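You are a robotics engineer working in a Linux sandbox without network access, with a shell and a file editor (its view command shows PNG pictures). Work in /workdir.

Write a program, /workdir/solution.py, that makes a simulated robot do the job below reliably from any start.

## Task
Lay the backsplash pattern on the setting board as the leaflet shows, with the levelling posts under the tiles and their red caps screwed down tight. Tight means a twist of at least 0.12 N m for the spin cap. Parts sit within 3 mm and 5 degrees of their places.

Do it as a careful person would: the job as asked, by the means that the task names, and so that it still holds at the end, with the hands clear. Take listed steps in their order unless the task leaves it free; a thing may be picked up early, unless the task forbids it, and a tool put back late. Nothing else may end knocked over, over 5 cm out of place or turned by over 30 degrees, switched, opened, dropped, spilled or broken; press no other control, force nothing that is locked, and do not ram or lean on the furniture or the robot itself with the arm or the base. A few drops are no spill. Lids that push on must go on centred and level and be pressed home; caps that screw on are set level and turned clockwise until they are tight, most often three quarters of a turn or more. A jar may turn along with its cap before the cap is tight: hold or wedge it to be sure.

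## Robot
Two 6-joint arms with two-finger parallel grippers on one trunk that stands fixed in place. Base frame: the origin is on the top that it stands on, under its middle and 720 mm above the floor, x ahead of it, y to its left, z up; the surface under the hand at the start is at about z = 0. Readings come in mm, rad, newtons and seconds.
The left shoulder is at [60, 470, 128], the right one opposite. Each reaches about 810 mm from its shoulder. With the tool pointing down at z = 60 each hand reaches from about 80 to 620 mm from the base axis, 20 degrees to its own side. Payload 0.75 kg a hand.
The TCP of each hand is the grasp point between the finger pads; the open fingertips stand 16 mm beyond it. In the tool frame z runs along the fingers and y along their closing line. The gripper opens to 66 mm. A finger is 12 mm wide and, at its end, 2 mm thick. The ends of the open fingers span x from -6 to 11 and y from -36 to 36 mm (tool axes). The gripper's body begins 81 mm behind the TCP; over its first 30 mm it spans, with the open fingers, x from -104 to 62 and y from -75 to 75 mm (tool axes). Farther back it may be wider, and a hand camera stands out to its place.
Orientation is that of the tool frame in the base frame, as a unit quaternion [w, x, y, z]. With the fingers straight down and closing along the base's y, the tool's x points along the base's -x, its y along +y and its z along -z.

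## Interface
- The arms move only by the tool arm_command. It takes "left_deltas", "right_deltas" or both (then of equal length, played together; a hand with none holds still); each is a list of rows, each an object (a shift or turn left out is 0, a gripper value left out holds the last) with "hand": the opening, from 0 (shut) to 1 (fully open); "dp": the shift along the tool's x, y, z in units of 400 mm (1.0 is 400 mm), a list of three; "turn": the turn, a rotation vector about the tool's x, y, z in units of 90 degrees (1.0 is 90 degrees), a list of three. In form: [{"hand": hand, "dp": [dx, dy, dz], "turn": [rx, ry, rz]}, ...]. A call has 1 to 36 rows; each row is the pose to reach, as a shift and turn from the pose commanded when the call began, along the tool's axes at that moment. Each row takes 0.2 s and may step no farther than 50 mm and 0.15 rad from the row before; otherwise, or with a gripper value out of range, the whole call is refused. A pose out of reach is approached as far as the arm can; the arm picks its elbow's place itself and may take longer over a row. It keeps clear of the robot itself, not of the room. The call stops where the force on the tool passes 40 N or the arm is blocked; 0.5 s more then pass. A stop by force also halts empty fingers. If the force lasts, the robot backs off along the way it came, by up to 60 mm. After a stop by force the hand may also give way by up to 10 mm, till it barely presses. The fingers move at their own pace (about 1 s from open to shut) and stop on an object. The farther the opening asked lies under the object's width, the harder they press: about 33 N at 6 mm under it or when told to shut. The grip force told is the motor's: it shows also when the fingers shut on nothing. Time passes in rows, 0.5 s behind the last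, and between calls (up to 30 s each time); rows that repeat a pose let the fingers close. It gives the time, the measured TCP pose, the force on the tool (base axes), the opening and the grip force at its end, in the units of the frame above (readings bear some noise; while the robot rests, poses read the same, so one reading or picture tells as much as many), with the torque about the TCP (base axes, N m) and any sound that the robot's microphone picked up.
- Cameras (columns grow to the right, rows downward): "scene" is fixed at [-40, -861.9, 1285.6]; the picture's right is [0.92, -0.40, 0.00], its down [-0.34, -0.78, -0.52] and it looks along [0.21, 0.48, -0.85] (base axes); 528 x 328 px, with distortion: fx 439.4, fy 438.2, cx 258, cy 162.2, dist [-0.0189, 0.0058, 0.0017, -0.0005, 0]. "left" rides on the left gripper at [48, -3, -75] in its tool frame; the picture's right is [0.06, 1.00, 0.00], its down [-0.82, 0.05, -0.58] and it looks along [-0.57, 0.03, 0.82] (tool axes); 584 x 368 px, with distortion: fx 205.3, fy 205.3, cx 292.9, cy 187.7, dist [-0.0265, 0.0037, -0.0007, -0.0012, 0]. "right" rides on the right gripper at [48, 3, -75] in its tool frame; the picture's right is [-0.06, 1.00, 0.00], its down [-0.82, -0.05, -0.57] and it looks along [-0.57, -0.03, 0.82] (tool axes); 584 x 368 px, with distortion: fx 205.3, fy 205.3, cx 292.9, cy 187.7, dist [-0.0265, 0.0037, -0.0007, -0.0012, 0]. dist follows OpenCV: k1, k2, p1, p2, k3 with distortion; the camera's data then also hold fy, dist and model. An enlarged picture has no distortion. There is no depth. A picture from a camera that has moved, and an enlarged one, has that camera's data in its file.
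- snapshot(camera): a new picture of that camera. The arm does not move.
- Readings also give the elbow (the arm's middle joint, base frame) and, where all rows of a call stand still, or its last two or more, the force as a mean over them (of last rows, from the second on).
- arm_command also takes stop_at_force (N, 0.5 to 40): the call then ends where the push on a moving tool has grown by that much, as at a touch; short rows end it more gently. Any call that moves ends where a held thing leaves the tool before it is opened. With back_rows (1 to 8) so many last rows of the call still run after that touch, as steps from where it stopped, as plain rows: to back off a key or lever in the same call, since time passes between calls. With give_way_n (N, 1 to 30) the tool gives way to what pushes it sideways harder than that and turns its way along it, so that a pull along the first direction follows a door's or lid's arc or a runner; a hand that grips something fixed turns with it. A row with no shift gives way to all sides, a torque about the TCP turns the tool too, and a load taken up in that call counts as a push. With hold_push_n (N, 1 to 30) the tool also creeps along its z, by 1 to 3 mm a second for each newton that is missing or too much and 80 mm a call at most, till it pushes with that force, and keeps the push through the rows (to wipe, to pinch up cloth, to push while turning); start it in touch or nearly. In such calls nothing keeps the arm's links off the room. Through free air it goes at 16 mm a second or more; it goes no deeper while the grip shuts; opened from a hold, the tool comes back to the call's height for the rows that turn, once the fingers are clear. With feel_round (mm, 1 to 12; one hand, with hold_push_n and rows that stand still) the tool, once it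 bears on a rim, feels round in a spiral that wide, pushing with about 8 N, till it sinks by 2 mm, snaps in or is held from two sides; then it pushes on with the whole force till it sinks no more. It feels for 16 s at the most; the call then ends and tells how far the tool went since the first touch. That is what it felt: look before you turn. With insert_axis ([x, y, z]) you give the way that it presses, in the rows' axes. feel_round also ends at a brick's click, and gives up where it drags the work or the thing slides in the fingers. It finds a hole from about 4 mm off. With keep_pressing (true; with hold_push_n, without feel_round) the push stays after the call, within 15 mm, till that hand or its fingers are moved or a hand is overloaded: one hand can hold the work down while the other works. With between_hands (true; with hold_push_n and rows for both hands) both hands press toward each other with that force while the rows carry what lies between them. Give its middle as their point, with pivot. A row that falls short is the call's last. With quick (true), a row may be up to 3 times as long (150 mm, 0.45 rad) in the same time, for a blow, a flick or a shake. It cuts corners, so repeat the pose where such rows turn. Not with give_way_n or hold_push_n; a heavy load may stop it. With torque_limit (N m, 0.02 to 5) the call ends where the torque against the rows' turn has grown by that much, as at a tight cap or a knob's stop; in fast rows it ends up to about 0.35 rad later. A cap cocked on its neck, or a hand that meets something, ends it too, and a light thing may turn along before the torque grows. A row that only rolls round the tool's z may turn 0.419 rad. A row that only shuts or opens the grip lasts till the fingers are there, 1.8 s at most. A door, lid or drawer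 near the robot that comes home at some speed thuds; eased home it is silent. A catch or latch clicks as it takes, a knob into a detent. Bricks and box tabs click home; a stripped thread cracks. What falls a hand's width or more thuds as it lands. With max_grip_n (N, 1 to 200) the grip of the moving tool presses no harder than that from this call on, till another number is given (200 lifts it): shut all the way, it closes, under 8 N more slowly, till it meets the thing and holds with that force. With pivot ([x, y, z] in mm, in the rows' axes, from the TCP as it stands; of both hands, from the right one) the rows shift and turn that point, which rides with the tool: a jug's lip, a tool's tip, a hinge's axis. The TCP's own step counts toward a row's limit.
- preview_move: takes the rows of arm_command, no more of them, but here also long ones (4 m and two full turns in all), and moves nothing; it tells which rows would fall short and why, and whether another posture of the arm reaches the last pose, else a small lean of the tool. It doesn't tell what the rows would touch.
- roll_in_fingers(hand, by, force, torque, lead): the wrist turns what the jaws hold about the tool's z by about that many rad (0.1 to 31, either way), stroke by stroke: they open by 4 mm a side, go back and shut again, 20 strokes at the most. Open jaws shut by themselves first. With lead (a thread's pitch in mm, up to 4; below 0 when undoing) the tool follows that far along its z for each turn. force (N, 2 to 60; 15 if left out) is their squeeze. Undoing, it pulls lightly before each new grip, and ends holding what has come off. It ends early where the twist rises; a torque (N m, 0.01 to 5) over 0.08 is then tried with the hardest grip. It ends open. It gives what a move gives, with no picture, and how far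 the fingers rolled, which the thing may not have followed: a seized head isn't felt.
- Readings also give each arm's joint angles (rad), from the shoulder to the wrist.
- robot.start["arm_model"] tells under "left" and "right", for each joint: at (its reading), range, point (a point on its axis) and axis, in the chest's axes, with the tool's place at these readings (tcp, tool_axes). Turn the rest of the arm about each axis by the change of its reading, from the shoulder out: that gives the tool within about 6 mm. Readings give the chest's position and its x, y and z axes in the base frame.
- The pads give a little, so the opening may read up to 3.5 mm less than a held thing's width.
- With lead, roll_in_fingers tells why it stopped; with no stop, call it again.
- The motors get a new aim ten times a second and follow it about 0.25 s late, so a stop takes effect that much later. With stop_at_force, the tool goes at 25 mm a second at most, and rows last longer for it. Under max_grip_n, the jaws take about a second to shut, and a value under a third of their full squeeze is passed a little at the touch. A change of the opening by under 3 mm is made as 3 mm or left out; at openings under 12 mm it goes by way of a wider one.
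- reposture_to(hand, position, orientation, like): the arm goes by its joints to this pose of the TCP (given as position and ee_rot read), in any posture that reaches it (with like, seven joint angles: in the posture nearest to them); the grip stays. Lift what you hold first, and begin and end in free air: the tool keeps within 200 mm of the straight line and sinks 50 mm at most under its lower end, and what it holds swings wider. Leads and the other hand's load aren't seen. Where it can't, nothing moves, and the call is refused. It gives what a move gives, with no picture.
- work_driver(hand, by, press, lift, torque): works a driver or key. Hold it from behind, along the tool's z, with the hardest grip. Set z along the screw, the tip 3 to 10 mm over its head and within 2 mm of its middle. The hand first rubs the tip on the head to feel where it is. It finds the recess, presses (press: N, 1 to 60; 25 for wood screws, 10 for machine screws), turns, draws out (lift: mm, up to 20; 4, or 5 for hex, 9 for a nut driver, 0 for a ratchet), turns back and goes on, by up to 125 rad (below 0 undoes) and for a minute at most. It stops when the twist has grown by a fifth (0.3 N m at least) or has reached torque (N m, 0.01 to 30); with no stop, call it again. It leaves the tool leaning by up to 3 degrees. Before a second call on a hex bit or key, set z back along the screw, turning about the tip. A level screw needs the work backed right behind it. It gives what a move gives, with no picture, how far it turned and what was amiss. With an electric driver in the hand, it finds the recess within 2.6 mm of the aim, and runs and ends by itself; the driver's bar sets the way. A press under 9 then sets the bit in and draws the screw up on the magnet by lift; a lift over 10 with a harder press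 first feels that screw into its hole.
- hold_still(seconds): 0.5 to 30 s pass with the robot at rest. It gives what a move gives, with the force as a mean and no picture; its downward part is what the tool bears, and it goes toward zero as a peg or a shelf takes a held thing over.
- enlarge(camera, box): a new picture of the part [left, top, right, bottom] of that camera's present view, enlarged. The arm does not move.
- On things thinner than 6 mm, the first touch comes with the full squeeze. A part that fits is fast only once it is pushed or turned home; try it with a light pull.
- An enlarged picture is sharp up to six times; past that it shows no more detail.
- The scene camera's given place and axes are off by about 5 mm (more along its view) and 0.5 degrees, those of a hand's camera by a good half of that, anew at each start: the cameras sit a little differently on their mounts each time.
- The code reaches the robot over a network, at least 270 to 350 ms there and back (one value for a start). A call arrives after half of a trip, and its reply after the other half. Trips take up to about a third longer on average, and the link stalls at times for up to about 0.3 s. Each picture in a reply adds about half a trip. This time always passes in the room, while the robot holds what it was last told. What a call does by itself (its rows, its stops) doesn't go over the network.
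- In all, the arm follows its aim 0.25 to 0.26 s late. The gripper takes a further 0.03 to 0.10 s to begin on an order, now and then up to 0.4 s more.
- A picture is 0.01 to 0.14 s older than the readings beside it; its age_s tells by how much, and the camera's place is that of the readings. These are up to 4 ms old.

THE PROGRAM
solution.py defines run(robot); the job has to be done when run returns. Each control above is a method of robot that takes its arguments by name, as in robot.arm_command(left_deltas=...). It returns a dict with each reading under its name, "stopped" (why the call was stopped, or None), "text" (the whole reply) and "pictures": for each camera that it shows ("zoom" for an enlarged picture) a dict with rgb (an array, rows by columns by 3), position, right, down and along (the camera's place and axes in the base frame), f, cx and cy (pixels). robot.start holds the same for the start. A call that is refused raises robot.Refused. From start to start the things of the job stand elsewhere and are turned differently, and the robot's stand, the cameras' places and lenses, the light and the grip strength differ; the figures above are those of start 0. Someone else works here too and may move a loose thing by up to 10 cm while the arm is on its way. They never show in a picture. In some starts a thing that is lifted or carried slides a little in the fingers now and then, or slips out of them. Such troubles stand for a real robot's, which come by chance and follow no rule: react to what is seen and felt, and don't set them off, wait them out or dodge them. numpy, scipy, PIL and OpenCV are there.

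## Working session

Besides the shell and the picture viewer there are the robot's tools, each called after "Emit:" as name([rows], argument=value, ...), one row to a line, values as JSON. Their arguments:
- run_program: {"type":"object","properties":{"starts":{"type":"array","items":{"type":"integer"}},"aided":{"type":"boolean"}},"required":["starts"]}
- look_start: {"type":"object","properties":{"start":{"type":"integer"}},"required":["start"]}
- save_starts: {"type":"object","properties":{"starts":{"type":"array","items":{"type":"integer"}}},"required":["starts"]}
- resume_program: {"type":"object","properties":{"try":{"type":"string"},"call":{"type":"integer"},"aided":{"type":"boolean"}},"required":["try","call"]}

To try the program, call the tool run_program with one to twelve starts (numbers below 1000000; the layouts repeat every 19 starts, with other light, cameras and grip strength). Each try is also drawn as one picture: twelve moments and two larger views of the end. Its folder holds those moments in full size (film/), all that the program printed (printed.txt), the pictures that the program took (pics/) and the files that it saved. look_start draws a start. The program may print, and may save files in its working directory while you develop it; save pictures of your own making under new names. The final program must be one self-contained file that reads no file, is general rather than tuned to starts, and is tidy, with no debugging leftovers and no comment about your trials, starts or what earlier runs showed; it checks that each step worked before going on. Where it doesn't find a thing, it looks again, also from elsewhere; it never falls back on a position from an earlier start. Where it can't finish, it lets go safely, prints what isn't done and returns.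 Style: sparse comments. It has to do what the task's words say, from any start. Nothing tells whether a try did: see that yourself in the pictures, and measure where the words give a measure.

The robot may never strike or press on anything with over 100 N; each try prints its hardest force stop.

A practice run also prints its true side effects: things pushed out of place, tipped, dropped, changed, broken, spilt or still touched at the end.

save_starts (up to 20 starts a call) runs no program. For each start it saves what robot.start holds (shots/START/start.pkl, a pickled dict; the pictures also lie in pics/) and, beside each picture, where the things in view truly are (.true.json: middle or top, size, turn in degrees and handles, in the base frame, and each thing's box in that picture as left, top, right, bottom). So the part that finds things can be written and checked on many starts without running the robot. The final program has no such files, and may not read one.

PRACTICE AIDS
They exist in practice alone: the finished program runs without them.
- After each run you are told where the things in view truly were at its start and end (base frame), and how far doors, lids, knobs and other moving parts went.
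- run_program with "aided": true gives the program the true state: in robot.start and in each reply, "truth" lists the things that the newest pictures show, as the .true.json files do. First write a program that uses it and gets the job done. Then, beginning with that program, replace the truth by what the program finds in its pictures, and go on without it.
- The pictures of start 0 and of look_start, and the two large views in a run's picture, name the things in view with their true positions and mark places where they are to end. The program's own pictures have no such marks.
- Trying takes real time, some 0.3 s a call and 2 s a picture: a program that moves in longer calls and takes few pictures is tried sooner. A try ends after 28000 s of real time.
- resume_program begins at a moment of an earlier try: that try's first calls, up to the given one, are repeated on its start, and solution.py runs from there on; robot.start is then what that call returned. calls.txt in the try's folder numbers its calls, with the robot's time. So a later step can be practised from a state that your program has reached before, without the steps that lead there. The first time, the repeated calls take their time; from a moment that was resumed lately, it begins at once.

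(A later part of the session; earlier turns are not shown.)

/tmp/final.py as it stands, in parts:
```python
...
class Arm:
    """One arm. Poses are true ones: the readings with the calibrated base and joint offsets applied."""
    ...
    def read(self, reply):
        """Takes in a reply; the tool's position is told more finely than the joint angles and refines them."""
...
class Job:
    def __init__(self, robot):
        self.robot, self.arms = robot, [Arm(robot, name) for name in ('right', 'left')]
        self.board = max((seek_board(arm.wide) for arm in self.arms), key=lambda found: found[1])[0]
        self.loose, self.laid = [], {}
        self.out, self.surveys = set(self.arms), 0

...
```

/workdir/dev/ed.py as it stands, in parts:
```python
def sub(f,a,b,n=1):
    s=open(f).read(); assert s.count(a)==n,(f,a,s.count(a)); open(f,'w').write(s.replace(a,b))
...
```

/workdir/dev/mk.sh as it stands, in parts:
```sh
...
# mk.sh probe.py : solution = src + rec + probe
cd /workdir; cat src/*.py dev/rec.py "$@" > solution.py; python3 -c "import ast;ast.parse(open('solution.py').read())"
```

```bash
cd /workdir && python3 - <<'EOF'
exec(open('dev/ed.py').read())
sub(J, "        self.robot, self.arms = robot, [Arm(robot, name) for name in ('right', 'left')]", "        self.arms = [Arm(robot, name) for name in ('right', 'left')]")
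s = open('dev/rec.py').read()
if 'Job.robot' not in s:
    open('dev/rec.py', 'a').write("Job.robot = property(lambda job: job.arms[0].robot)\n")
EOF
dev/final.sh /tmp/final.py; python3 -m py_compile /tmp/final.py && echo ok; grep -n "self\.robot" /tmp/final.py; grep -n -E "say\(|_tb|extra\(|DEG|job_state|sys\." /tmp/final.py; cat src/40_view.py src/45_board.py src/50_calib.py
```

```text
unused local at path 201
unused local angles turned 343
unused local x trim_corners 387
unused local radius trim_corners 387
unused local arc trim_corners 387
unused local here slopes 503
unused local board errors 730
unused local masks fit_part 771
unused local x rib_solids 859
unused local near find_parts 1017
unused local lean righting 1249
unused local drawn route 1264
unused local merit views_round 1458
unused local view merit 1470
unused local blockers inspect 1524
unused local limits inspect 1524
unused globals {'run'}
attrs never read set()
attrs never set set()
ok
132:        self.robot, self.name = robot, name
177:            self.read(self.robot.arm_command(**{self.name + '_deltas': rows}, **options))
178:        except self.robot.Refused as refusal:
297:            return View(self.robot.snapshot(camera=self.name)['pictures'][self.name], self)
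298:        return View(self.robot.enlarge(camera=self.name, box=[int(round(b)) for b in box])['pictures']['zoom'], self)

# ---------------------------------------------------------------- pictures

class View:
    """A picture of a hand camera with the arm's joint angles at that moment."""

    def __init__(self, picture, arm):
        self.arm, self.q, self.opening, self.holding = arm, arm.q.copy(), arm.opening, arm.load is not None
        self.rgb = np.asarray(picture['rgb'])[..., :3]
        self.height, self.width = self.rgb.shape[:2]
        self.focal = np.array([picture['f'], picture.get('fy') or picture['f']])
        self.centre = np.array([picture['cx'], picture['cy']])
        self.dist = np.zeros(5) if picture.get('dist') is None else np.array(picture['dist'], float)
        r, g, b = np.moveaxis(np.log(self.rgb.astype(np.float32) + 20), -1, 0)
        self.colour = np.dstack([(r + g + b) / 3, r - g, b - g])
        self.warmth = r - b
        self.locate()

    def locate(self, tool=None):
        self.tool = self.arm.tool_at(self.q) if tool is None else tool
        self.camera = self.tool @ self.arm.mount
        self.eye = self.camera[:3, 3]

    def project(self, X):
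        """Pixels of points given in the camera's frame."""
        z = np.maximum(X[..., 2], 1e-3)
        x, y = X[..., 0] / z, X[..., 1] / z
        k1, k2, p1, p2, k3 = self.dist
        r = np.minimum(x * x + y * y, 4.0)
        g = 1 + r * (k1 + r * (k2 + r * k3))
        bent = [x * g + 2 * p1 * x * y + p2 * (r + 2 * x * x), y * g + p1 * (r + 2 * y * y) + 2 * p2 * x * y]
        return np.stack(bent, -1) * self.focal + self.centre

    def pixels(self, X):
        return self.project(apply(inv(self.camera), X))

    def inside(self, uv, margin=0.0):
        return ((uv >= margin) & (uv <= (self.width - 1 - margin, self.height - 1 - margin))).all(-1)

    def clear(self, blockers=(), grow=1.0):
        """Mask of the pixels that neither the fingers nor the blockers (shape, pose) cover."""
        mask = np.ones((self.height, self.width), np.uint8)
        for side in (-1, 1):
            self.paint(mask, apply(self.tool, finger(side, self.opening, grow)), 0)
        if self.holding:
            self.paint(mask, apply(self.tool @ flat(2, 0), box(24, self.opening + 3.5, -24, 14)), 1)
        for shape, T in blockers:
            for solid in shape.solids:
                self.paint(mask, apply(T, solid.corners + grow * np.sign((solid.corners - solid.corners.mean(0)).round(2))), 0)
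        return mask

    def paint(self, mask, corners, value):
        local = apply(inv(self.camera), corners)
        local = local[local[:, 2] > 4]
        if len(local) > 2:
            outline = cv2.convexHull(np.clip(self.project(local), -2e4, 2e4).astype(np.float32))
            cv2.fillConvexPoly(mask, outline.round().astype(np.int32), value)


def sample(image, uv, nearest=False):
    grid = uv.reshape(-1, uv.shape[-2], 2).astype(np.float32)
    mode, border = (cv2.INTER_NEAREST, cv2.BORDER_CONSTANT) if nearest else (cv2.INTER_LINEAR, cv2.BORDER_REPLICATE)
    return cv2.remap(image, grid, None, mode, borderMode=border).reshape(uv.shape[:-1] + image.shape[2:])


def frame_at(view, X, ways):
    """Pixels of edge points with the edges' directions and normals in the picture."""
    uv = view.pixels(X)
    along = view.pixels(X + 0.1 * ways) - uv
    along /= np.linalg.norm(along, axis=1, keepdims=True) + 1e-12
    return uv, along, along[:, ::-1] * (-1, 1)


class Marks:
    """Points of a model, each with the places along its normal where the picture shows an edge."""

    def __init__(self, view, points, normals, places, weights, unit):
        self.view, self.points, self.normals = view, points, normals
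        self.places, self.weights, self.unit = places, weights, unit

    def misses(self, T):
        """Distances to the edges in mm, for the model at T."""
        at = (self.view.pixels(apply(T, self.points)) * self.normals).sum(1)
        return (at[:, None] - self.places) / self.unit[:, None]

    def slopes(self, T):
        here = self.misses(T)[:, 0]
        return np.stack([(self.misses(T @ twist(d))[:, 0] - here) / d.sum() for d in np.diag([0.01] * 3 + [1e-4] * 3)], 1)

    def matches(self, T, width):
        """The likeliest edge of each point: its distance and weight."""
        misses = self.misses(T)
        weights = self.weights / (1 + (misses / width) ** 2) ** 2
        rows, best = np.arange(len(misses)), weights.argmax(1)
        return misses[rows, best], weights[rows, best]


def adjust(marks, poses, prior, limits, width, rounds=3, noise=0.6):
    """Moves the model onto the marks of each view. limits tell how far it may lie from the prior, in its own axes;
    its poses in the views may differ by what the cameras' places are in doubt."""
    count = len(marks)
    doubt = np.kron(np.ones((count, count)), np.diag(np.square(limits))) + np.diag(np.tile(WOBBLE, count) ** 2) * (count > 1)
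    for _ in range(rounds):
        H = np.linalg.inv(doubt)
        g = H @ np.concatenate([untwist(inv(prior) @ T) for T in poses])
        for m, T, own in zip(marks, poses, np.arange(len(g)).reshape(-1, 6)):
            J = m.slopes(T)
            miss, weight = m.matches(T, width)
            H[np.ix_(own, own)] += J.T @ (J * weight[:, None]) / noise ** 2
            g[own] += J.T @ (weight * miss) / noise ** 2
        poses = [T @ twist(step) for T, step in zip(poses, -np.linalg.solve(H, g).reshape(-1, 6))]
    return poses


def spread(across, height, tilt, turn):
    return np.r_[across, across, height, np.radians([tilt, tilt, turn])]


WOBBLE = spread(0.3, 0.2, 0.15, 0.1)


def edge_marks(view, T, points, ways, middle, reach, clear, judge, choices=3):
    """Finds colour steps within reach mm of the model's edges; judge(inner, outer, index) rates each by its two sides."""
    X = apply(T, points)
    uv, along, normal = frame_at(view, X, ways @ T[:3, :3].T)
    normal = normal * np.sign(((uv - view.pixels(apply(T, middle))) * normal).sum(1) + 1e-9)[:, None]
    depth = apply(inv(view.camera), X)[:, 2]
    keep = np.nonzero((depth > 20) & view.inside(uv, 2) & (sample(clear, uv, True) > 0))[0]
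    if len(keep) < 5:
        return None
    uv, along, normal, unit = uv[keep], along[keep], normal[keep], view.focal[0] / depth[keep]
    step = max(0.5, np.median(unit) / 8)
    count = int(reach * np.median(unit) / step) + 8
    k = np.arange(-count, count + 1)
    line = uv[:, None] + normal[:, None] * (k * step)[:, None]
    profile = np.mean([sample(view.colour, line + along[:, None] * d * step) for d in (-4, -2, 0, 2, 4)], axis=0)
    slope = np.linalg.norm(ndimage.gaussian_filter1d(profile, 1.5, axis=1, order=1) * (1, 1.3, 1.3), axis=2)
    usable = ndimage.minimum_filter1d(sample(clear, line, True), 5, axis=1, mode='constant') > 0
    peak = (slope >= np.roll(slope, 1, 1)) & (slope > np.roll(slope, -1, 1)) & usable
    peak[:, :6] = peak[:, -6:] = False
    floor = 2.0 * np.median(slope) + 0.006
    rating = peak * slope ** 2 / (slope ** 2 + floor ** 2)
    smooth = ndimage.uniform_filter1d(profile, 3, axis=1)
    rating = rating * judge(np.roll(smooth, 5, 1), np.roll(smooth, -5, 1), keep)
    rows, best = np.arange(len(keep))[:, None], np.argsort(-rating, axis=1)[:, :choices]
    before, at, after = (slope[rows, np.clip(best + d, 0, 2 * count)] for d in (-1, 0, 1))
    fine = np.clip((after - before) / np.maximum(4 * at - 2 * before - 2 * after, 1e-9), -0.5, 0.5)
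    places = (uv * normal).sum(1)[:, None] + (k[best] + fine) * step
    return Marks(view, points[keep], normal, places, rating[rows, best], unit)


def search(marks, T, limits, width=0.6, samples=500, rounds=7):
    """Best small motion of the model onto its marks, by sampling ever more narrowly."""
    rng = np.random.default_rng(0)
    slopes = np.concatenate([m.slopes(T) for m in marks]).astype(np.float32)
    misses = np.concatenate([m.misses(T) for m in marks]).astype(np.float32)
    weights = np.concatenate([m.weights for m in marks]).astype(np.float32)
    some = slice(None, None, max(1, len(slopes) // 150))
    slopes, misses, weights = slopes[some], misses[some], weights[some]
    elite, size = np.zeros((1, 6)), np.array(limits)
    for _ in range(rounds):
        moves = np.r_[elite, elite[rng.integers(len(elite), size=samples)] + rng.normal(size=(samples, 6)) * size]
        blur = max(width, 0.3 * np.sqrt(np.mean(np.square(slopes @ np.diag(size)).sum(1))))
        gaps = (moves.astype(np.float32) @ slopes.T)[..., None] + misses
        scores = (weights / (1 + (gaps / blur) ** 2)).max(2).mean(1) - 0.004 * np.square(moves / limits).sum(1)
        elite, size = moves[np.argsort(-scores)[:12]], size * 0.55
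    return T @ twist(elite[0])

# ---------------------------------------------------------------- board

BED_HEIGHT = 22.0
BOARD_SIZE = np.array([216.0, 298.0])
ROW_RIBS = (-91, -38, 15, 68, 91)
CROSS_RIBS = ((-132.5, -79.5, 26.5, 132.5), (-132.5, -26.5, 79.5, 132.5), (-132.5, -26.5, 26.5, 132.5), (-132.5, 0, 132.5))
RIB_WIDTH, RIB_HEIGHT = 2.5, 3.5
RECESSES = ((-38, 53), (-38, -106), (15, -53))


def rib_points(step=4.0):
    points, ways = [], []
    for i, x in enumerate(ROW_RIBS):
        joints = np.concatenate(CROSS_RIBS[max(i - 1, 0):i + 1])
        for y in np.arange(-128, 128.1, step):
            if np.abs(joints - y).min() > 5 and not any(x == a and abs(y - b) < 18 for a, b in RECESSES):
                points.append((x, y, RIB_HEIGHT / 2))
                ways.append((0, 1, 0))
    for i, ribs in enumerate(CROSS_RIBS):
        for y in ribs:
            for x in np.arange(ROW_RIBS[i] + 7, ROW_RIBS[i + 1] - 6, step):
                points.append((x, y, RIB_HEIGHT / 2))
                ways.append((1, 0, 0))
    return np.array(points, float), np.array(ways, float)


RIBS, RIB_WAYS = rib_points()


def seek_board(view, cell=2.5):
    """Rough pose of the board and a score, by matching the ribs' pattern in a top view."""
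    xs, ys = np.arange(0, 700, cell), np.arange(-500, 500, cell)
    X = np.dstack(np.meshgrid(xs, ys, [BED_HEIGHT], indexing='ij'))
    uv = view.pixels(X)
    seen = view.inside(uv) & (apply(inv(view.camera), X)[..., 2] > 10)
    top = sample(cv2.GaussianBlur(view.warmth, (0, 0), 0.7), uv)
    top = np.clip(cv2.morphologyEx(top, cv2.MORPH_TOPHAT, np.ones((5, 5), np.uint8)) - 0.08, 0, 0.25) * seen
    top = cv2.GaussianBlur(top.astype(np.float32), (0, 0), 1.3)
    found = []
    for yaw in np.radians(np.arange(-24, 25, 2.0)):
        for scale in (0.94, 1.0, 1.06):
            pattern = np.zeros((141, 141), np.float32)
            cells = np.round(RIBS @ rot(2, yaw).T * scale / cell).astype(int) + 70
            np.add.at(pattern, (cells[:, 0], cells[:, 1]), 1)
            pattern = cv2.GaussianBlur(pattern, (0, 0), 1) - cv2.GaussianBlur(pattern, (0, 0), 5)
            match = cv2.filter2D(top, -1, pattern, borderType=cv2.BORDER_CONSTANT)
            i, j = np.unravel_index(match.argmax(), match.shape)
            found.append((match[i, j], xs[i], ys[j], yaw))
    score, x, y, yaw = max(found)
    return flat(x, y, BED_HEIGHT, yaw), score


def rib_marks(view, T, reach, clear):
    """Finds the orange ribs within about reach mm of where the board at T would show them."""
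    X = apply(T, RIBS)
    uv, along, normal = frame_at(view, X, RIB_WAYS @ T[:3, :3].T)
    foot = np.cross(RIB_WAYS, UP) * RIB_WIDTH
    flanks = np.stack([((view.pixels(apply(T, RIBS + d)) - uv) * normal).sum(1)
                       for d in (foot - UP * RIB_HEIGHT / 2, -foot - UP * RIB_HEIGHT / 2, UP * RIB_HEIGHT / 2)], 1)
    step = np.maximum(np.ptp(flanks, axis=1) / 2, 1.5) / 4
    middle = (flanks.max(1) + flanks.min(1)) / 2
    shown = np.all([sample(clear, uv + normal * (middle + d * step)[:, None], True) > 0 for d in (-5, 0, 5)], axis=0)
    keep = np.nonzero(shown & (apply(inv(view.camera), X)[:, 2] > 20))[0]
    if len(keep) < 5:
        return None
    uv, along, normal, step, middle = uv[keep], along[keep], normal[keep], step[keep], middle[keep]
    count = int(reach * 2) + 12
    k = np.arange(-count, count + 1)
    line = uv[:, None] + normal[:, None] * (middle[:, None] + k * step[:, None])[..., None]
    profile = np.mean([sample(view.warmth, line + (along * d * step[:, None])[:, None]) for d in (-3, -1.5, 0, 1.5, 3)], axis=0)
    smooth = ndimage.uniform_filter1d(profile, 3, axis=1)
    ground = np.maximum(np.roll(smooth, 9, 1), np.roll(smooth, -9, 1))
    within = view.inside(line)
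    ridge = (ndimage.uniform_filter1d(smooth, 7, axis=1) - ground) * np.roll(within, 10, 1) * np.roll(within, -10, 1)
    ridge[:, :11] = ridge[:, -11:] = 0
    rows, best = np.arange(len(keep)), (ridge * (1 - 0.3 * (k / count) ** 2)).argmax(1)
    strength, near = ridge[rows, best], np.arange(-8, 9)
    mass = profile[rows[:, None], np.clip(best[:, None] + near, 0, 2 * count)] - (ground[rows, best] + 0.3 * strength)[:, None]
    mass = np.clip(mass, 0, 0.4 * np.abs(strength)[:, None]) + 1e-9
    places = (uv * normal).sum(1) + (k[best] + mass @ near / mass.sum(1)) * step
    good = strength > max(0.08, 0.3 * np.percentile(strength, 80))
    return Marks(view, RIBS[keep], normal, places[:, None], good[:, None] * 1.0, 1.8 * step)


def fit_board(view, prior, limits, reaches=(4, 3, 2), blockers=()):
    """Pose of the board in one view, with the count and the share of the rib points that agree with it."""
    clear, T, marks = view.clear(blockers), prior, None
    for reach in reaches:
        marks = rib_marks(view, T, reach, clear)
        if marks is None:
            return prior, 0, 0.0
        T, = adjust([marks], [T], prior, limits, max(0.35, reach / 4), 4)
    agree = (np.abs(marks.misses(T)) < 0.6) & (marks.weights > 0)
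    return T, int(agree.sum()), agree.mean()

# ---------------------------------------------------------------- calibration

# Shift from the board's middle, height, yaw and lean of the right hand; mirrored for the left.
CALIBRATION = ((-20, -40, 200, 0, 0), (-110, -70, 150, 0, 0.5), (-50, -70, 105, -0.4, -0.25), (-10, -20, 140, -1.5, 0),
               (0, -60, 110, 0.8, 0), (30, -50, 140, 2.5, 0.25), (-10, -150, 160, 1.4, 0.45), (10, -290, 210, 1.6, 0.55))


def mirrored(arm, x, y, z, yaw=0.0, lean=0.0):
    """A pose given for the right hand, for either hand."""
    s = SIDE[arm.name]
    return pointing_down((x, s * y, z), s * yaw, lean)


def within_reach(arm, T, bend=0.45):
    """The pose drawn toward the arm's shoulder as far as needed, if that helps."""
    back = (shoulder(arm.name) - T[:3, 3]) * (1, 1, 0)
    for share in np.arange(0, 0.6, 0.01):
        nearer = flat(*(back * share)) @ T
        if arm.joints(nearer, bend) is not None:
            return nearer
    return T


class Sighting:
    """The board's pose in the frame of a view's camera, with a matrix that weighs errors in it."""

    def __init__(self, view):
        self.view = view
        guess, _ = seek_board(view)
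        T, count, share = fit_board(view, guess, spread(50, 50, 10, 10), (14, 10, 6, 4, 3, 2))
        self.good = count >= 100 and share > 0.65
        if self.good:
            marks = rib_marks(view, T, 2, view.clear())
            J, weight = marks.slopes(T), marks.matches(T, 0.5)[1]
            doubt = 0.36 * np.linalg.inv(J.T @ (J * weight[:, None])) + np.diag([0.2] * 3 + [1e-3] * 3) ** 2
            self.board, self.whiten = inv(view.camera) @ T, np.linalg.inv(np.linalg.cholesky(doubt))


def calibrate(arm, sightings):
    """Fits the arm's joint offsets and camera mount; returns the board's pose as that arm reckons it."""
    first = sightings[0].view.camera @ sightings[0].board
    level = flat(first[0, 3], first[1, 3], BED_HEIGHT, yaw_of(first))
    loose = np.r_[spread(50, 6, 0.4, 6), spread(4, 6, 0.4, 0.4), 1e-5, 0.02, 0.02, 0.06, 0.06, 0.06]

    def unpack(x):
        x = x * loose
        arm.mount, arm.offset = arm.told_mount @ twist(x[6:12]), x[12:]
        return level @ twist(x[:6])

    def errors(x):
        board = unpack(x)
        seen = [forward(arm.name, s.view.q + arm.offset) @ arm.mount @ s.board for s in sightings]
        return np.concatenate([s.whiten @ untwist(inv(T) @ board) for s, T in zip(sightings, seen)] + [x])

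    return unpack(least_squares(errors, np.zeros(18), loss='soft_l1', f_scale=1.5).x)
```

```bash
cd /workdir && cat src/55_parts.py src/60_survey.py src/75_pattern.py
```

```text
# ---------------------------------------------------------------- parts

def face_points(shape, count):
    marks = np.linspace(-1, 1, count) * {POST: 0.42, CAP: 0.24}.get(shape.upright, 0.33)
    height = 0.06 if shape.upright is POST else 0.55 if shape in FALLEN else 0.95
    return apply(shape.lie, np.dstack(np.meshgrid(marks, marks, [height])).reshape(-1, 3) * shape.upright.size)


def face_colour(view, shape, T, clear):
    """Median colour of the part's top as the view shows it, or None."""
    uv = view.pixels(apply(T, face_points(shape, 9)))
    shown = sample(clear, uv, True) > 0
    return np.median(sample(view.colour, uv)[shown], axis=0) if shown.sum() >= 5 else None


def likeness(colours, own, shading=0.6):
    gap = colours - own
    return np.exp(-0.5 * (np.square(gap[..., 1:]).sum(-1) / (0.1 + 0.3 * np.hypot(*own[1:])) ** 2 + (gap[..., 0] / shading) ** 2))


def part_marks(view, shape, T, reach, clear, own):
    seen = face_colour(view, shape, T, clear)
    own = own if seen is None else seen
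    if own is None:
        return None
    points, ways, outline = shape.edges(apply(inv(T), view.eye))

    def judge(inner, outer, index):
        fits = 0.25 + 0.75 * np.clip(0.3 + 1.5 * (likeness(inner, own) - likeness(outer, own)), 0, 1)
        return np.where(outline[index, None], 0.7 if shape.upright is POST and shape in FALLEN else fits, 0.4)

    return edge_marks(view, T, points, ways, shape.size * UP / 2, reach, clear, judge)


def fit_part(views, shape, prior, limits, blockers=(), own=None):
    """Pose of a part near the prior, the share of its edges that the views confirm, and how well they do."""
    masks, poses = {view: view.clear(blockers) for view in views}, [prior] * len(views)
    for reach in (2.5 * max(limits[:2]) + 0.7 * limits[5] * shape.size[0] + 1.1, 2.0, 1.2):
        marks = [part_marks(view, shape, T, reach, masks[view], own) for view, T in zip(views, poses)]
        if not any(marks):
            return prior, 0.0, 0.0
        views, poses, marks = zip(*[(m.view, T, m) for T, m in zip(poses, marks) if m])
        width = max(0.35, 0.8 / np.median(np.concatenate([m.unit for m in marks])))
        if reach > 2:
            poses = [search(marks, prior, limits, 1.5 * width)] * len(marks)
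        poses = adjust(marks, poses, prior, limits, width * (2 if reach > 2 else 1), noise=2 * width)
    found = np.concatenate([m.matches(T, 2 * width)[1] for m, T in zip(marks, poses)])
    return prior @ twist(np.mean([untwist(inv(prior) @ T) for T in poses], axis=0)), np.mean(found > 0.2), found.mean()


def grain(view, unit, clear):
    """Field of the picture's edge directions, as doubled angles; unit is the pixels to a millimetre."""
    smooth = cv2.GaussianBlur(view.colour * np.float32([1, 1.3, 1.3]), (0, 0), max(0.7, 0.25 * unit))
    du, dv = (cv2.Sobel(smooth, -1, *d, scale=0.125) for d in ((1, 0), (0, 1)))
    power = (du * du + dv * dv).sum(2)
    field = np.dstack([(du * du - dv * dv).sum(2), 2 * (du * dv).sum(2)])
    return (field * (clear / (power + 9 * np.median(power) + (0.03 / unit) ** 2))[..., None]).astype(np.float32)


def evidence(views, shape, poses, own, blur, blockers=()):
    """How well the views show the part at each of the poses, which come with like ones next to each other."""
    edges, colours = np.zeros(len(poses)), np.zeros(len(poses))
    for view in views:
        clear = view.clear(blockers)
        unit = view.focal[0] / np.linalg.norm(poses[:, :3, 3].mean(0) - view.eye)
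        field = cv2.GaussianBlur(grain(view, unit, clear), (0, 0), blur * unit)
        alike = np.where(clear, likeness(view.colour, own, 0.3), 0.5).astype(np.float32)
        for batch in np.array_split(np.arange(len(poses)), len(poses) // 300 + 1):
            points, ways, _ = shape.edges(apply(inv(poses[batch[len(batch) // 2]]), view.eye))
            some = slice(None, None, len(points) // (90 if len(poses) > 100 else 1000) + 1)
            local = (inv(view.camera) @ poses[batch])[:, :3].astype(np.float32)
            uv, ahead, face = (view.project(X.astype(np.float32) @ local[..., :3].transpose(0, 2, 1) + local[:, None, :, 3])
                               for X in (points[some], points[some] + 0.5 * ways[some], face_points(shape, 4)))
            du, dv = np.moveaxis(ahead - uv, -1, 0)
            found = sample(field, uv, True)
            edges[batch] += ((found[..., 0] * (dv * dv - du * du) - 2 * found[..., 1] * du * dv) / (du * du + dv * dv + 1e-9)).mean(1)
            colours[batch] += sample(alike, face).mean(1)
    return edges / len(views) * (1 if shape.upright is POST else 0.2 + 0.8 * colours / len(views))


def locate(views, shape, poses, own, limits, blockers=(), likely=None, count=5):
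    """The pose among these that explains the views best, refined, with the share of its edges that they confirm and its rating."""
    scores, corners = evidence(views, shape, poses, own, 1.0, blockers), np.array(box(*shape.size[:2], 0, shape.size[2]))
    places, starts = poses[:, :3, :3] @ corners.T + poses[:, :3, 3:], [] if likely is None else [likely]
    while len(starts) < count and scores.max() > -1:
        starts.append(poses[scores.argmax()])
        scores[np.linalg.norm(places - places[scores.argmax()], axis=1).max(1) < 3.5] = -1
    fits = [fit_part(views, shape, T, limits, blockers, own) for T in starts]
    ratings = [quality * evidence(views, shape, T[None], own, 0.6, blockers)[0] for T, _, quality in fits]
    ratings[0] *= 1.0 if likely is None else 1.15
    return *fits[np.argmax(ratings)][:2], max(ratings)


def variants(T, **ranges):
    """The pose shifted along and turned about its own axes by all combinations of the ranges (mm and degrees)."""
    axes = [np.asarray(ranges.get(name, [0.0]), float) for name in ('x', 'y', 'z', 'roll', 'pitch', 'yaw')]
    moves = np.stack(np.meshgrid(*axes, indexing='ij'), -1).reshape(-1, 6)
    poses = np.tile(np.eye(4), (len(moves), 1, 1))
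    poses[:, :3, :3], poses[:, :3, 3] = Rotation.from_rotvec(moves[:, 3:], degrees=True).as_matrix(), moves[:, :3]
    return T @ poses


def steps(limit, step):
    count = int(limit / step)
    return np.arange(-count, count + 1) * step

# ---------------------------------------------------------------- survey

KINDS = {'post': POST, 'trim': TRIM, 'green': LONG, 'white': LONG, 'orange': SQUARE, 'blue': SQUARE, 'cap': CAP}
STOCK = {'post': 3, 'trim': 2, 'green': 3, 'white': 3, 'orange': 2, 'blue': 1, 'cap': 3}
# Brightness, red and blue of the parts against the table's.
COLOURS = {'post': (-0.03, 0.06, -0.07), 'trim': (-0.11, -0.24, 0.28), 'green': (0.22, -0.04, -0.29), 'white': (0.5, 0.06, -0.07),
           'orange': (0.0, 0.6, -0.47), 'blue': (-0.07, -0.27, 0.29), 'cap': (-0.22, 0.9, -0.18)}

BOARD = Shape('board', [Solid(box(*BOARD_SIZE, -BED_HEIGHT, 0), 500)])
EASEL_FRONT, EASEL_SLOPE = 230.0, 1.85
EASEL = Shape('leaflet', [Solid([(EASEL_FRONT + x, y, z - BED_HEIGHT) for y in (-215, 215)
                                 for x, z in ((0, 0), (205, 0), (205, 205 * EASEL_SLOPE))], 500)])
ARM_FOOT = Shape('arm foot', [Solid(turned([(r, 0), (r, z)], 16), 500) for r, z in ((108, 22), (66, 78), (52, 170))])
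MAST = Shape('mast', [Solid(turned([(62, 0), (62, 50)], 16), 500), Solid(turned([(40, 0), (40, 600)], 16), 500)])


def rib_solids():
    ends = [((x, y), (x_next, y)) for x, x_next, ribs in zip(ROW_RIBS, ROW_RIBS[1:], CROSS_RIBS) for y in ribs]
    for x in ROW_RIBS:
        ys = sorted([-132.5, 132.5] + [y + gap for at, y in RECESSES if at == x for gap in (-13.75, 13.75)])
        ends += [((x, a), (x, b)) for a, b in zip(ys[::2], ys[1::2])]
    return [Solid([np.add(corner, (*end, 0)) for end in pair for corner in box(RIB_WIDTH, RIB_WIDTH, 0, RIB_HEIGHT)], 500) for pair in ends]


SPACERS = Shape('ribs', rib_solids())


def fixtures(board):
    return [(BOARD, board), (EASEL, board), (MAST, np.eye(4))] + [(ARM_FOOT, flat(*shoulder(name)[:2])) for name in SIDE]


class Part:
    def __init__(self, kind, T, score=1.0):
        self.kind, self.shape, self.pose, self.score = kind, KINDS[kind], T, score
        self.failed, self.colour, self.held = [], None, None

    @property
    def at(self):
        return self.pose[:2, 3]

    @property
    def astray(self):
        """Whether it lies otherwise than on its foot on the table."""
        return self.shape in FALLEN or self.pose[2, 3] > 2.5 or tilt_of(self.pose) > 0.05

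    def sits_at(self, place):
        """Whether it is down in that place; for a cap, whether it is on the stem there."""
        off = inv(place) @ self.pose
        if self.shape in FALLEN:
            return False
        if self.shape is CAP:
            return np.hypot(*off[:2, 3]) < 3 and off[2, 3] < 14 and tilt_of(off) < 0.2
        foot = np.array(box(*self.shape.size[:2], 0, 0))
        gaps = apply(off @ flat(0, 0, 0, wrap(yaw_of(off), self.shape.period) - yaw_of(off)), foot) - foot
        return np.abs(gaps[:, :2]).max() < 2.0 and gaps[:, 2].max() < 1.8 and gaps[:, 2].mean() < 1.2

    def covers(self, xy, margin=10.0):
        return (np.abs(apply(inv(self.pose), [*xy, self.pose[2, 3]])[:2]) < self.shape.size[:2] / 2 + margin).all()


class Grid:
    """A top view's cells over a rectangle of the table."""

    def __init__(self, low, high, cell):
        self.low, self.cell = np.array(low, float), cell
        self.xy = np.dstack(np.meshgrid(*(np.arange(a, b, cell) for a, b in zip(low, high)), indexing='ij'))
        self.shape = self.xy.shape[:2]

    def fill(self, image, corners, value):
        cells = (corners[:, :2] - self.low)[:, ::-1] / self.cell
        cv2.fillConvexPoly(image, (cv2.convexHull(cells.astype(np.float32)) * 16).round().astype(np.int32), value, shift=4)

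    def cover(self, things):
        image = np.zeros(self.shape, np.uint8)
        for shape, T in things:
            for solid in shape.solids:
                self.fill(image, apply(T, solid.corners), 1)
        return image > 0


def ramp(value, low, high):
    return np.clip((value - low) / (high - low), 0, 1)


def colour_share(kind, colour):
    """How well colours, taken against the table's, fit a kind of part."""
    light, red, blue = np.moveaxis(colour, -1, 0)
    if kind == 'white':
        return ramp(light, 0.1, 0.3) * ramp(blue, -0.24, -0.16) * ramp(blue - red, 0.1, 0.0)
    if kind == 'green':
        return ramp(-blue - 1.5 * np.maximum(red, 0), 0.08, 0.2)
    if kind == 'orange':
        return ramp(red, 0.15, 0.35) * ramp(-blue - 0.45 * red, -0.05, 0.05)
    if kind == 'cap':
        return ramp(red, 0.2, 0.45) * ramp(-blue - 0.45 * red, 0.05, -0.05)
    return ramp(blue - red, 0.05, 0.2)


def top_view(views, grid, height, fixed):
    """Colours at a height above the table, taken against the table's own, and where they are known."""
    X = np.dstack([grid.xy, np.full(grid.shape, height)])
    free = ~grid.cover(fixed)
    total, weights = np.zeros(X.shape, np.float32), np.zeros(grid.shape, np.float32)
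    for view in views:
        local = apply(inv(view.camera), X)
        uv, distance = view.project(local), np.linalg.norm(local, axis=2)
        seen = (sample(view.clear(fixed, 2.0), uv, True) > 0) & (local[..., 2] > 40) & (distance < 2.2 * view.eye[2]) & free
        if seen.sum() > 500:
            colour = sample(view.colour, uv)
            weight = seen * (300 / distance) ** 6
            total += (colour - np.median(colour[seen][::7], axis=0)) * weight[..., None]
            weights += weight
    colour, known = total / (weights[..., None] + 1e-9), weights > 0
    coarse = ndimage.median_filter(colour[::8, ::8], size=(13, 13, 1), mode='nearest')
    return (colour - cv2.resize(coarse, grid.shape[::-1])) * known[..., None], known


def outline_box(grid, size, yaw, grow=0.0):
    half = int(np.hypot(*size[:2]) / 2 / grid.cell) + 8
    xy = np.dstack(np.mgrid[-half:half + 1, -half:half + 1]) * grid.cell @ rot(2, yaw)[:2, :2]
    return np.abs(xy) - size[:2] / 2 - grow


def peaks(grid, scores, yaws, floor, count):
    best, found = cv2.GaussianBlur(scores.max(0), (0, 0), 1.0), []
    while len(found) < count and best.max() > floor:
        i, j = np.unravel_index(best.argmax(), best.shape)
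        found.append((flat(*grid.xy[i, j], 0, yaws[scores[:, i, j].argmax()]), best[i, j]))
        best[np.linalg.norm(grid.xy - grid.xy[i, j], axis=2) < 20] = 0
    return found


def coloured_spots(kind, grid, colour):
    shape, share = KINDS[kind], colour_share(kind, colour).astype(np.float32)
    yaws = np.arange(0, shape.period, np.radians(7.5)) if shape.period else [0.0]
    scores = []
    for yaw in yaws:
        outside = outline_box(grid, shape.size, yaw)
        outside = outside.max(2) if shape.period else np.linalg.norm(outside + shape.size[:2] / 2, axis=2) - 15
        inner, rim = outside < -1, np.abs(outside - (6 if shape.period else 16)) < 3
        scores.append(cv2.filter2D(share, -1, (inner / inner.sum() - rim / rim.sum()).astype(np.float32)))
    return peaks(grid, np.array(scores), yaws, 0.3, 2 * STOCK[kind] + 3)


def post_spots(grid, colour, free):
    """Places where straight edges frame a plate of the post's size."""
    slopes = [cv2.Sobel(cv2.GaussianBlur(colour * (1, 2, 2), (0, 0), 0.7), -1, *d, scale=0.125) for d in ((0, 1), (1, 0))]
    power = (slopes[0] ** 2 + slopes[1] ** 2).sum(2)
    yaws, scores = np.radians(np.arange(0, 180, 10)), []
    for yaw in yaws:
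        outside, score = outline_box(grid, POST.size, yaw), 0
        for axis, way in enumerate(rot(2, yaw)[:2, :2].T):
            facing = ((slopes[0] * way[0] + slopes[1] * way[1]) ** 2).sum(2)
            side = (np.abs(outside[..., axis]) < 1.2) & (outside[..., 1 - axis] < -1)
            edge = (2 * facing - power) / (power + 0.02 ** 2) * free
            score = score + cv2.filter2D(edge.astype(np.float32), -1, (side / side.sum() / 2).astype(np.float32))
        scores.append(score * free)
    return peaks(grid, np.array(scores), yaws, 0.15, 9)


def nearest_views(views, T, blockers, count=3):
    middle = apply(T, [[0, 0, 10]])
    shown = [v for v in views if apply(inv(v.camera), middle)[0, 2] > 40 and sample(v.clear(blockers, 4.0), v.pixels(middle), True)[0]]
    return sorted(shown, key=lambda v: np.linalg.norm(v.eye - middle))[:count]


def distinct(candidates, floor):
    parts = []
    for part in sorted(candidates, key=lambda part: -part.score):
        if part.score > floor and not any(part.covers(other.at) or other.covers(part.at) for other in parts):
            parts.append(part)
    return parts


def find_parts(views, grid, fixed):
    """The loose parts that the views show on the table."""
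    colour, known = top_view(views, grid, 12.0, fixed)
    found = []
    for kind, shape in KINDS.items():
        for T, score in coloured_spots(kind, grid, colour) if shape is not POST else ():
            limits = spread(2, 0.5, 0.1, 4) if shape.period else spread(4, 0.5, 0.1, 0.1)
            T, share, _ = fit_part(nearest_views(views, T, fixed), shape, T, limits, fixed)
            found.append(Part(kind, T, score * (share if shape.period else 0.5 + 0.5 * share)))
    parts, posts = distinct(found, 0.3), []
    colour, known = top_view(views, grid, 2.0, fixed)
    taken = ndimage.binary_dilation(grid.cover([(p.shape, p.pose) for p in parts]), iterations=4)
    for T, score in post_spots(grid, colour, ndimage.binary_erosion(known, iterations=2) & ~taken):
        middle = colour[np.linalg.norm(grid.xy - T[:2, 3], axis=2) < 11]
        grey = ramp(np.linalg.norm(np.median(middle, axis=0)[1:] - COLOURS['post'][1:]), 0.12, 0.05)
        shaded = 0.5 + 0.5 * ramp(np.percentile(middle[:, 0], 5), 0.0, -0.1)
        if grey > 0:
            near = nearest_views(views, T, fixed)
            fits = [fit_part(near, POST, T @ flat(0, 0, 0, turn), spread(2, 0.5, 0.1, 5), fixed) for turn in (0, np.pi / 2)]
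            T, share, _ = max(fits, key=lambda fit: fit[2])
            posts.append(Part('post', T, 2 * score * share * grey * shaded))
    return parts + distinct(posts, 0.2)

# The leaflet's steps: kind of part and its place on the board.
PATTERN = ([('post', x, y) for x, y in RECESSES]
           + [('trim', 79.5, 66.25), ('trim', 79.5, -66.25)]
           + [('green', 41.5, 79.5), ('orange', 41.5, 0.0), ('white', 41.5, -79.5)]
           + [('blue', -11.5, 106.0), ('white', -11.5, 26.5), ('green', -11.5, -79.5)]
           + [('white', -64.5, 79.5), ('green', -64.5, -26.5), ('orange', -64.5, -106.0)]
           + [('cap', x, y) for x, y in RECESSES])
SEAT_HEIGHT = {'post': -3.0, 'cap': 12.0}


def label(number):
    kind, x, y = PATTERN[number]
    colour = '' if kind in KINDS[kind].name else kind + ' '
    return 'the %s%s at (%d, %d) on the board' % (colour, KINDS[kind].name, x, y)


def seat(kind, x, y):
    """A part's final pose in the board's frame."""
    return flat(x, y, SEAT_HEIGHT.get(kind, 0.0), np.pi / 2)


def dodge(place, shape):
    """Shift across the row and turn that keep a tile 1 mm farther off the posts beside its place on the board."""
    beside = [(y - place[1, 3], np.sign(place[0, 3] - x)) for x, y in RECESSES
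              if abs(x - place[0, 3]) < 30 and abs(y - place[1, 3]) < shape.size[0] / 2 + 8]
    if len(beside) == 2:
        return 0.0, -beside[0][1] / beside[0][0]
    return (beside[0][1] if beside else 0.0), 0.0
```

```bash
cd /workdir && cat src/70_plan.py
```

```text
# ---------------------------------------------------------------- planning

FINGERTIPS = np.array([2.7, 0.0, 16.0])
LEANS = (0.0, 0.12, -0.12, 0.24, -0.24, 0.36, -0.36, 0.48, 0.6)
HOVER = 48.0
# Height of the fingertips and the places along the part where it may be taken. At the first, the camera sees both its ends.
HOLDS = {LONG: (3.5, (-8, 0, 10, -22, 22, -36, 36, -42, 42)), SQUARE: (3.5, (0, 12, -12, 17, -17)),
         TRIM: (4.0, (-20, -34, -48, 0, 25, 48)), CAP: (16.0, (-FINGERTIPS[0],)), POST: (4.5, (0,))}
HOLDS.update(zip(FALLEN, ((6.0, (0,)), (2.0, (4.5,)), (2.0, (5.5,)), (8.0, (6.5,)), (20.0, (0,)))))
# Sideways leans for parts that lie too far off, or too near the arm's foot, to be taken squarely.
ROLLS = {LONG: (0, 0.12, -0.12), SQUARE: (0, 0.12, -0.12), TRIM: (0, 0.12, -0.12, 0.24, -0.24), CAP: (0,),
         POST: (0, 0.15, -0.15, 0.3, -0.3, 0.42, -0.42)}
# Ways to fit the fingers round a part: their play, shift to one side, rise, the margin that they need and the cost.
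FITS = ([(14, 0, 0, 8, 0.0), (14, 0, 0, 2, 1.5), (8, 0, 0, 2, 3.0)]
        + [(play, aside, rise, 0, 5.0 + 0.3 * rise ** 2 + cost) for rise in (0, 1.5, 3, 4.5, 5.8)
           for play, aside, cost in ((8, 0, 0), (14, 5.5, 1), (14, -5.5, 1), (4, 0, 2))]
        + [(4, 0, 2, -2, 22.0)])
FITS.sort(key=lambda fit: fit[-1])


def block(x, y, z, step=12.0):
    return np.stack(np.meshgrid(*(np.linspace(a, b, int((b - a) / step) + 2) for a, b in (x, y)), z), -1).reshape(-1, 3)


# Rail, bracket, camera and wrist of the gripper.
BODY = np.concatenate([block((-18, 18), (-75, 75), (-73, -101)), block((-118, -35), (-22, 22), (-97, -140)),
                       block((38, 62), (-9, 9), (-73, -95)), block((-40, 40), (-40, 40), (-130, -220), 30.0)])
HULL = np.r_[BODY, finger(-1, OPEN), finger(1, OPEN)]


def foot_room(arm, q, points=HULL):
    """How far the hand stays outside the zone round the arm's own foot that the robot will not enter."""
    X = apply(forward(arm.name, q + SAG), points)
    return np.maximum(np.linalg.norm((X - shoulder(arm.name))[:, :2], axis=1) - 110.6, X[:, 2] - 90.3).min()


@lru_cache(maxsize=64)
def finger_points(opening):
    rings = np.r_[np.linspace(*FINGER[:2], 15), np.linspace(*FINGER[1:3], 4), FINGER[3:]]
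    return np.array([(x, side * (opening / 2 + y), z) for z, x0, x1, thick in rings
                     for side in (-1, 1) for y in (0, thick) for x in np.linspace(x0, x1, 6)])


def underside(shape):
    half = shape.size[:2] / 2
    return block((-half[0], half[0]), (-half[1], half[1]), (0.0,), 7.0)


def bearing_points(shape):
    if shape in FALLEN:
        points = np.concatenate([solid.points for solid in shape.solids])
        points = points[points[:, 2] < shape.size[2] / 2]
        return points[::len(points) // 120 + 1]
    half = shape.size[:2] / 2 - 0.6
    foot = block((-half[0], half[0]), (-half[1], half[1]), (0.0,), 2.2)
    if shape is CAP:
        return foot[np.abs(np.linalg.norm(foot, axis=1) - 17) < 1.3]
    return foot[(np.abs(foot[:, :2]) > half - 0.1).any(1) | (np.arange(len(foot)) % 23 == 0)]


class Terrain(Grid):
    """Heights of all that stands on the table, or finely of the part of it round a point."""

    def __init__(self, board, things, near=None):
        super().__init__(*(((-200, -950), (950, 950), 2.0) if near is None else (near - 200, near + 200, 0.5)))
        height, self.grown = np.zeros(self.shape, np.float32), {}
        self.fill(height, apply(board, BOARD.solids[0].corners), BED_HEIGHT)
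        for x, y in RECESSES:
            self.fill(height, apply(board @ flat(x, y), box(31, 25, 0, 0)), BED_HEIGHT - 3)
        solids = [apply(T, solid.corners) for shape, T in things if shape not in (EASEL, BOARD) for solid in shape.solids]
        for corners in sorted(solids, key=lambda corners: corners[:, 2].max()):
            self.fill(height, corners, float(corners[:, 2].max()))
        depth = (self.xy - board[:2, 3]) @ board[:2, 0] - EASEL_FRONT
        self.grown[0] = np.where(self.cover([(EASEL, board)]), 10 + EASEL_SLOPE * depth, height).astype(np.float32)

    def under(self, points, margin=0):
        """Greatest height within margin mm of each point."""
        if margin not in self.grown:
            disc = cv2.getStructuringElement(cv2.MORPH_ELLIPSE, (2 * int(abs(margin) / self.cell) + 1,) * 2)
            self.grown[margin] = (cv2.dilate if margin > 0 else cv2.erode)(self.grown[0], disc)
        cells = np.clip(np.round((points[..., :2] - self.low) / self.cell).astype(int), 0, np.array(self.shape) - 1)
        return self.grown[margin][cells[..., 0], cells[..., 1]]

    def room(self, points, margin):
        return (points[:, 2] - self.under(points, margin)).min()

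    def resting(self, shape, poses):
        """The level poses lowered and tilted until the part's foot bears on the terrain."""
        if len(poses) > 10000:
            return np.concatenate([self.resting(shape, some) for some in np.array_split(poses, len(poses) // 10000 + 1)])
        half, (foot, clearance) = shape.size[:2] / 2, np.hsplit(bearing_points(shape).astype(np.float32), [2])
        ground = self.under(foot @ poses[:, :2, :2].transpose(0, 2, 1) + poses[:, None, :2, 3]) - clearance.T
        slopes = np.zeros((len(poses), 2), np.float32)
        for softness in np.geomspace(5, 0.12, 22, dtype=np.float32):
            gaps = ground - slopes @ foot.T
            bearing = np.exp(np.maximum(gaps - gaps.max(1, keepdims=True), -20 * softness) / softness)
            slopes += 1.2 * softness * (bearing @ foot) / bearing.sum(1, keepdims=True) / np.square(half, dtype=np.float32)
        rested = poses.copy()
        rested[:, 2, 3] = (ground - slopes @ foot.T).max(1)
        tilts = np.c_[slopes[:, 1], -slopes[:, 0], np.zeros(len(poses))]
        rested[:, :3, :3] = poses[:, :3, :3] @ Rotation.from_rotvec(np.arcsin(np.clip(tilts, -0.7, 0.7))).as_matrix()
        return rested


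class Grasp:
    """An arm's way to hold a part that lies at a pose; tool is the hand's pose in the part's frame."""

    def __init__(self, shape, T, way, turn, roll):
        self.arm, shift, lean = way
        self.pose, self.roll = T @ flat(0, 0, 0, turn), roll
        height, shifts = HOLDS[shape]
        middle, overhang = shape.size[2] / 2, (shape.size[1] - shape.width) / 2
        tips = pointing_down((shift, 0, height + 3 * abs(lean) - middle), 0, lean)
        self.tool = pose(rot(0, roll), UP * (middle + overhang * abs(roll))) @ tips @ flat(*-FINGERTIPS)
        self.opening = shape.width + shape.size[2] * abs(roll)
        self.cost = abs(shift - shifts[0]) / 12 + 12 * lean ** 2 + 2 * abs(lean) + (4 + 20 * abs(roll) if roll else 0)
        self.slack = self.margin = None

    def fit(self, terrain, fits):
        """Takes the first of the fits that leaves the fingers room; tells whether there is one."""
        for play, aside, rise, margin, cost in fits:
            tool = flat(0, aside, rise) @ self.tool
            if terrain.room(apply(self.pose @ tool, finger_points(self.opening + play)), margin) > 0.4:
                self.tool, self.slack, self.margin = tool, play / 2 - abs(aside), margin
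                self.opening += play
                self.cost += cost
                return True
        return False

    def likeness(self, other):
        gap = untwist(inv(other.pose @ other.tool) @ self.pose @ self.tool) / (30, 30, 30, 0.35, 0.35, 0.35)
        return np.exp(-gap @ gap) * (self.arm is other.arm)


def ways_to_hold(arms, shape, leans=LEANS):
    return [(arm, shift, lean) for arm in arms for shift in HOLDS[shape][1] for lean in leans]


def grasps(shape, T, terrain, ways, fits=FITS, rolls=(0,), failed=(), turns=None):
    """The cheapest grasp of a part at T, for each way to hold it that can be reached and leaves room."""
    found = {}
    for way, roll, turn in product(ways, rolls, turns or np.arange(0, 2 * np.pi - 0.01, shape.period or np.pi / 8)):
        arm = way[0]
        if np.linalg.norm((T[:3, 3] - shoulder(arm.name))[:2]) > 660 + 230 * np.hypot(way[2], roll):
            continue
        grasp = Grasp(shape, T, way, turn, roll)
        if way in found and found[way].cost <= grasp.cost:
            continue
        tool = grasp.pose @ grasp.tool
        high = arm.joints(raised(tool, HOVER), 0.35)
        low = None if high is None else arm.joints(tool)
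        if low is None or terrain.room(apply(tool, BODY), 8) < 6:
            continue
        room = min(foot_room(arm, low), foot_room(arm, high))
        if room > -6 and grasp.fit(terrain, fits):
            grasp.cost += 3 * (terrain.room(apply(tool, BODY), 16) < 14) + 0.1 * max(15 - room, 0) ** 2
            grasp.cost += 4 * max(0.85 - high[2], 0) + 0.08 * low[5] ** 2 + 2 * max(abs(low[5]) - 2.6, 0)
            grasp.cost += sum(6 * grasp.likeness(other) for other in failed)
            if way not in found or grasp.cost < found[way].cost:
                found[way] = grasp
    return found


def releases(shape, T, terrain, ways):
    return grasps(shape, T, terrain, ways, [(4, 0, 0, 4, 0.0), (4, 0, 0, 2, 1.5)])


def best_pair(takes, gives):
    pairs = [(takes[way].cost + gives[way].cost, takes[way], gives[way]) for way in takes if way in gives]
    return min(pairs, key=lambda pair: pair[0], default=(np.inf, None, None))


def cheapest(found, count):
    return sorted(found, key=lambda way: found[way].cost)[:count]


def free_spots(shape, terrain, rings, span):
    """Poses on the bare table with room for a part, those nearest to the rings (centre, radius) first."""
    spots = np.dstack(np.meshgrid(np.arange(110, 560, 12), np.arange(-420, 421, 12))).reshape(-1, 2)
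    spots = spots[np.argsort(np.max([np.abs(np.linalg.norm(spots - centre[:2], axis=1) - radius) for centre, radius in rings], axis=0))]
    poses = (flat(*spot, 0, yaw) for spot in spots[terrain.under(spots, 16) == 0] for yaw in np.arange(0, span, np.pi / 12))
    footprint = underside(shape)
    return (T for T in poses if terrain.room(apply(T, footprint), 8) >= 0)


def best_relay(shape, takes, gives, terrain):
    """Cost and first leg of the best way to put a part down on a free spot and take it up anew."""
    best = np.inf, None, None
    rings = [(shoulder(way[0].name), 400) for found in (takes, gives) for way in cheapest(found, 1)]
    for tried, T in enumerate(free_spots(shape, terrain, rings, shape.period or 0.1) if len(rings) == 2 else ()):
        cost, take, give = best_pair(takes, grasps(shape, T, terrain, cheapest(takes, 5), FITS[:3]))
        if cost < best[0]:
            cost += best_pair(grasps(shape, T, terrain, cheapest(gives, 6), FITS[:3]), gives)[0]
            best = min(best, (cost + (terrain.room(apply(T, underside(shape)), 16) < 0), take, give), key=lambda pair: pair[0])
        if tried > (150 if best[1] else 2000):
            break
    return best


def handy_spots(arm, shape, held, terrain, attitude=np.eye(4)):
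    """Poses on the bare table, near the hand, in which the arm can let go of a part that it holds so."""
    for spot in free_spots(shape, terrain, [(shoulder(arm.name), 380), (arm.tool[:3, 3], 0)], 2 * np.pi):
        tool = spot @ attitude @ inv(held)
        joints = (arm.joints(raised(tool, height), 0.45) for height in (0, HOVER))
        if (all(q is not None and foot_room(arm, q) > 20 for q in joints) and terrain.room(apply(tool, BODY), 8) > 6
                and terrain.room(apply(raised(tool, 9), finger_points(shape.width + 20)), 8) > 0):
            yield spot @ attitude


def righting(arms, part, near, terrain):
    """A slanting grasp of a fallen part and the pose to tip it into. Where it can only be taken squarely, it is laid in the open."""
    shape, takes = part.shape, []
    for slant, side in product((0.26, 0) if shape.axis == 0 else (0.6, 0.45, 0.3, 0), (1, -1)):
        roll, lean = np.eye(2)[shape.axis] * side * slant
        ways = [(arm, side * HOLDS[shape][1][0], -lean) for arm in arms]
        for take in grasps(shape, part.pose, near, ways, FITS, [roll], part.failed, [np.pi * (side < 0)]).values():
            take.pose, take.tool = part.pose, inv(part.pose) @ take.pose @ take.tool
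            takes.append((take.cost - 25 * slant + 15 * (slant == 0), take, shape.tipped if slant else np.eye(4)))
    for _, take, attitude in sorted(takes, key=lambda found: found[0]):
        for spot in handy_spots(take.arm, shape, inv(take.tool), terrain, attitude):
            return part, take, spot, False
    return None


def route(arm, goal, terrain, least=0):
    """Poses that lead the hand, with what it holds, to the goal clear of the terrain and at least so high."""
    low = finger_points(arm.opening)
    if arm.load:
        low = np.r_[low, apply(arm.load.held, underside(arm.load.shape))]

    def room(q):
        T = arm.tool_at(q)
        return np.array([min(terrain.room(apply(T, low), 8), terrain.room(apply(T, BODY), 16) - 4), foot_room(arm, q, np.r_[HULL, low])])

    def drawn(T, height, share):
        T = flat(*((shoulder(arm.name) - T[:3, 3]) * (share, share, 0))) @ raised(T, max(height - T[2, 3], 0))
        return within_reach(arm, T, 0.3)

    start, end = arm.tool, arm.joints(goal, 0.2)
    if end is None:
        raise Blocked('a pose is out of reach')
    enough = np.min([(14.0, 10.0), room(arm.q) - 2, room(end) - 2], axis=0)
    for height, share in [(0, 0)] + [(height, share) for share in (0, 0.15, 0.3, -0.5) for height in (85, 105, 130, 170, 230)]:
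        stops = [(drawn(T, height, share), T) for T in (start, goal)]
        stops = [stop for stop, T in stops if np.linalg.norm((stop - T)[:3, 3]) > 3] + [goal]
        joints = [arm.q] + [arm.joints(T, 0.2) for T in stops]
        if height >= least and all(q is not None for q in joints) and all(
                (room(q) >= enough).all() for a, b in zip(joints, joints[1:]) for q in arm.path(a, b, 10.0)):
            return stops
    raise Blocked('no free way for the %s hand' % arm.name)
```

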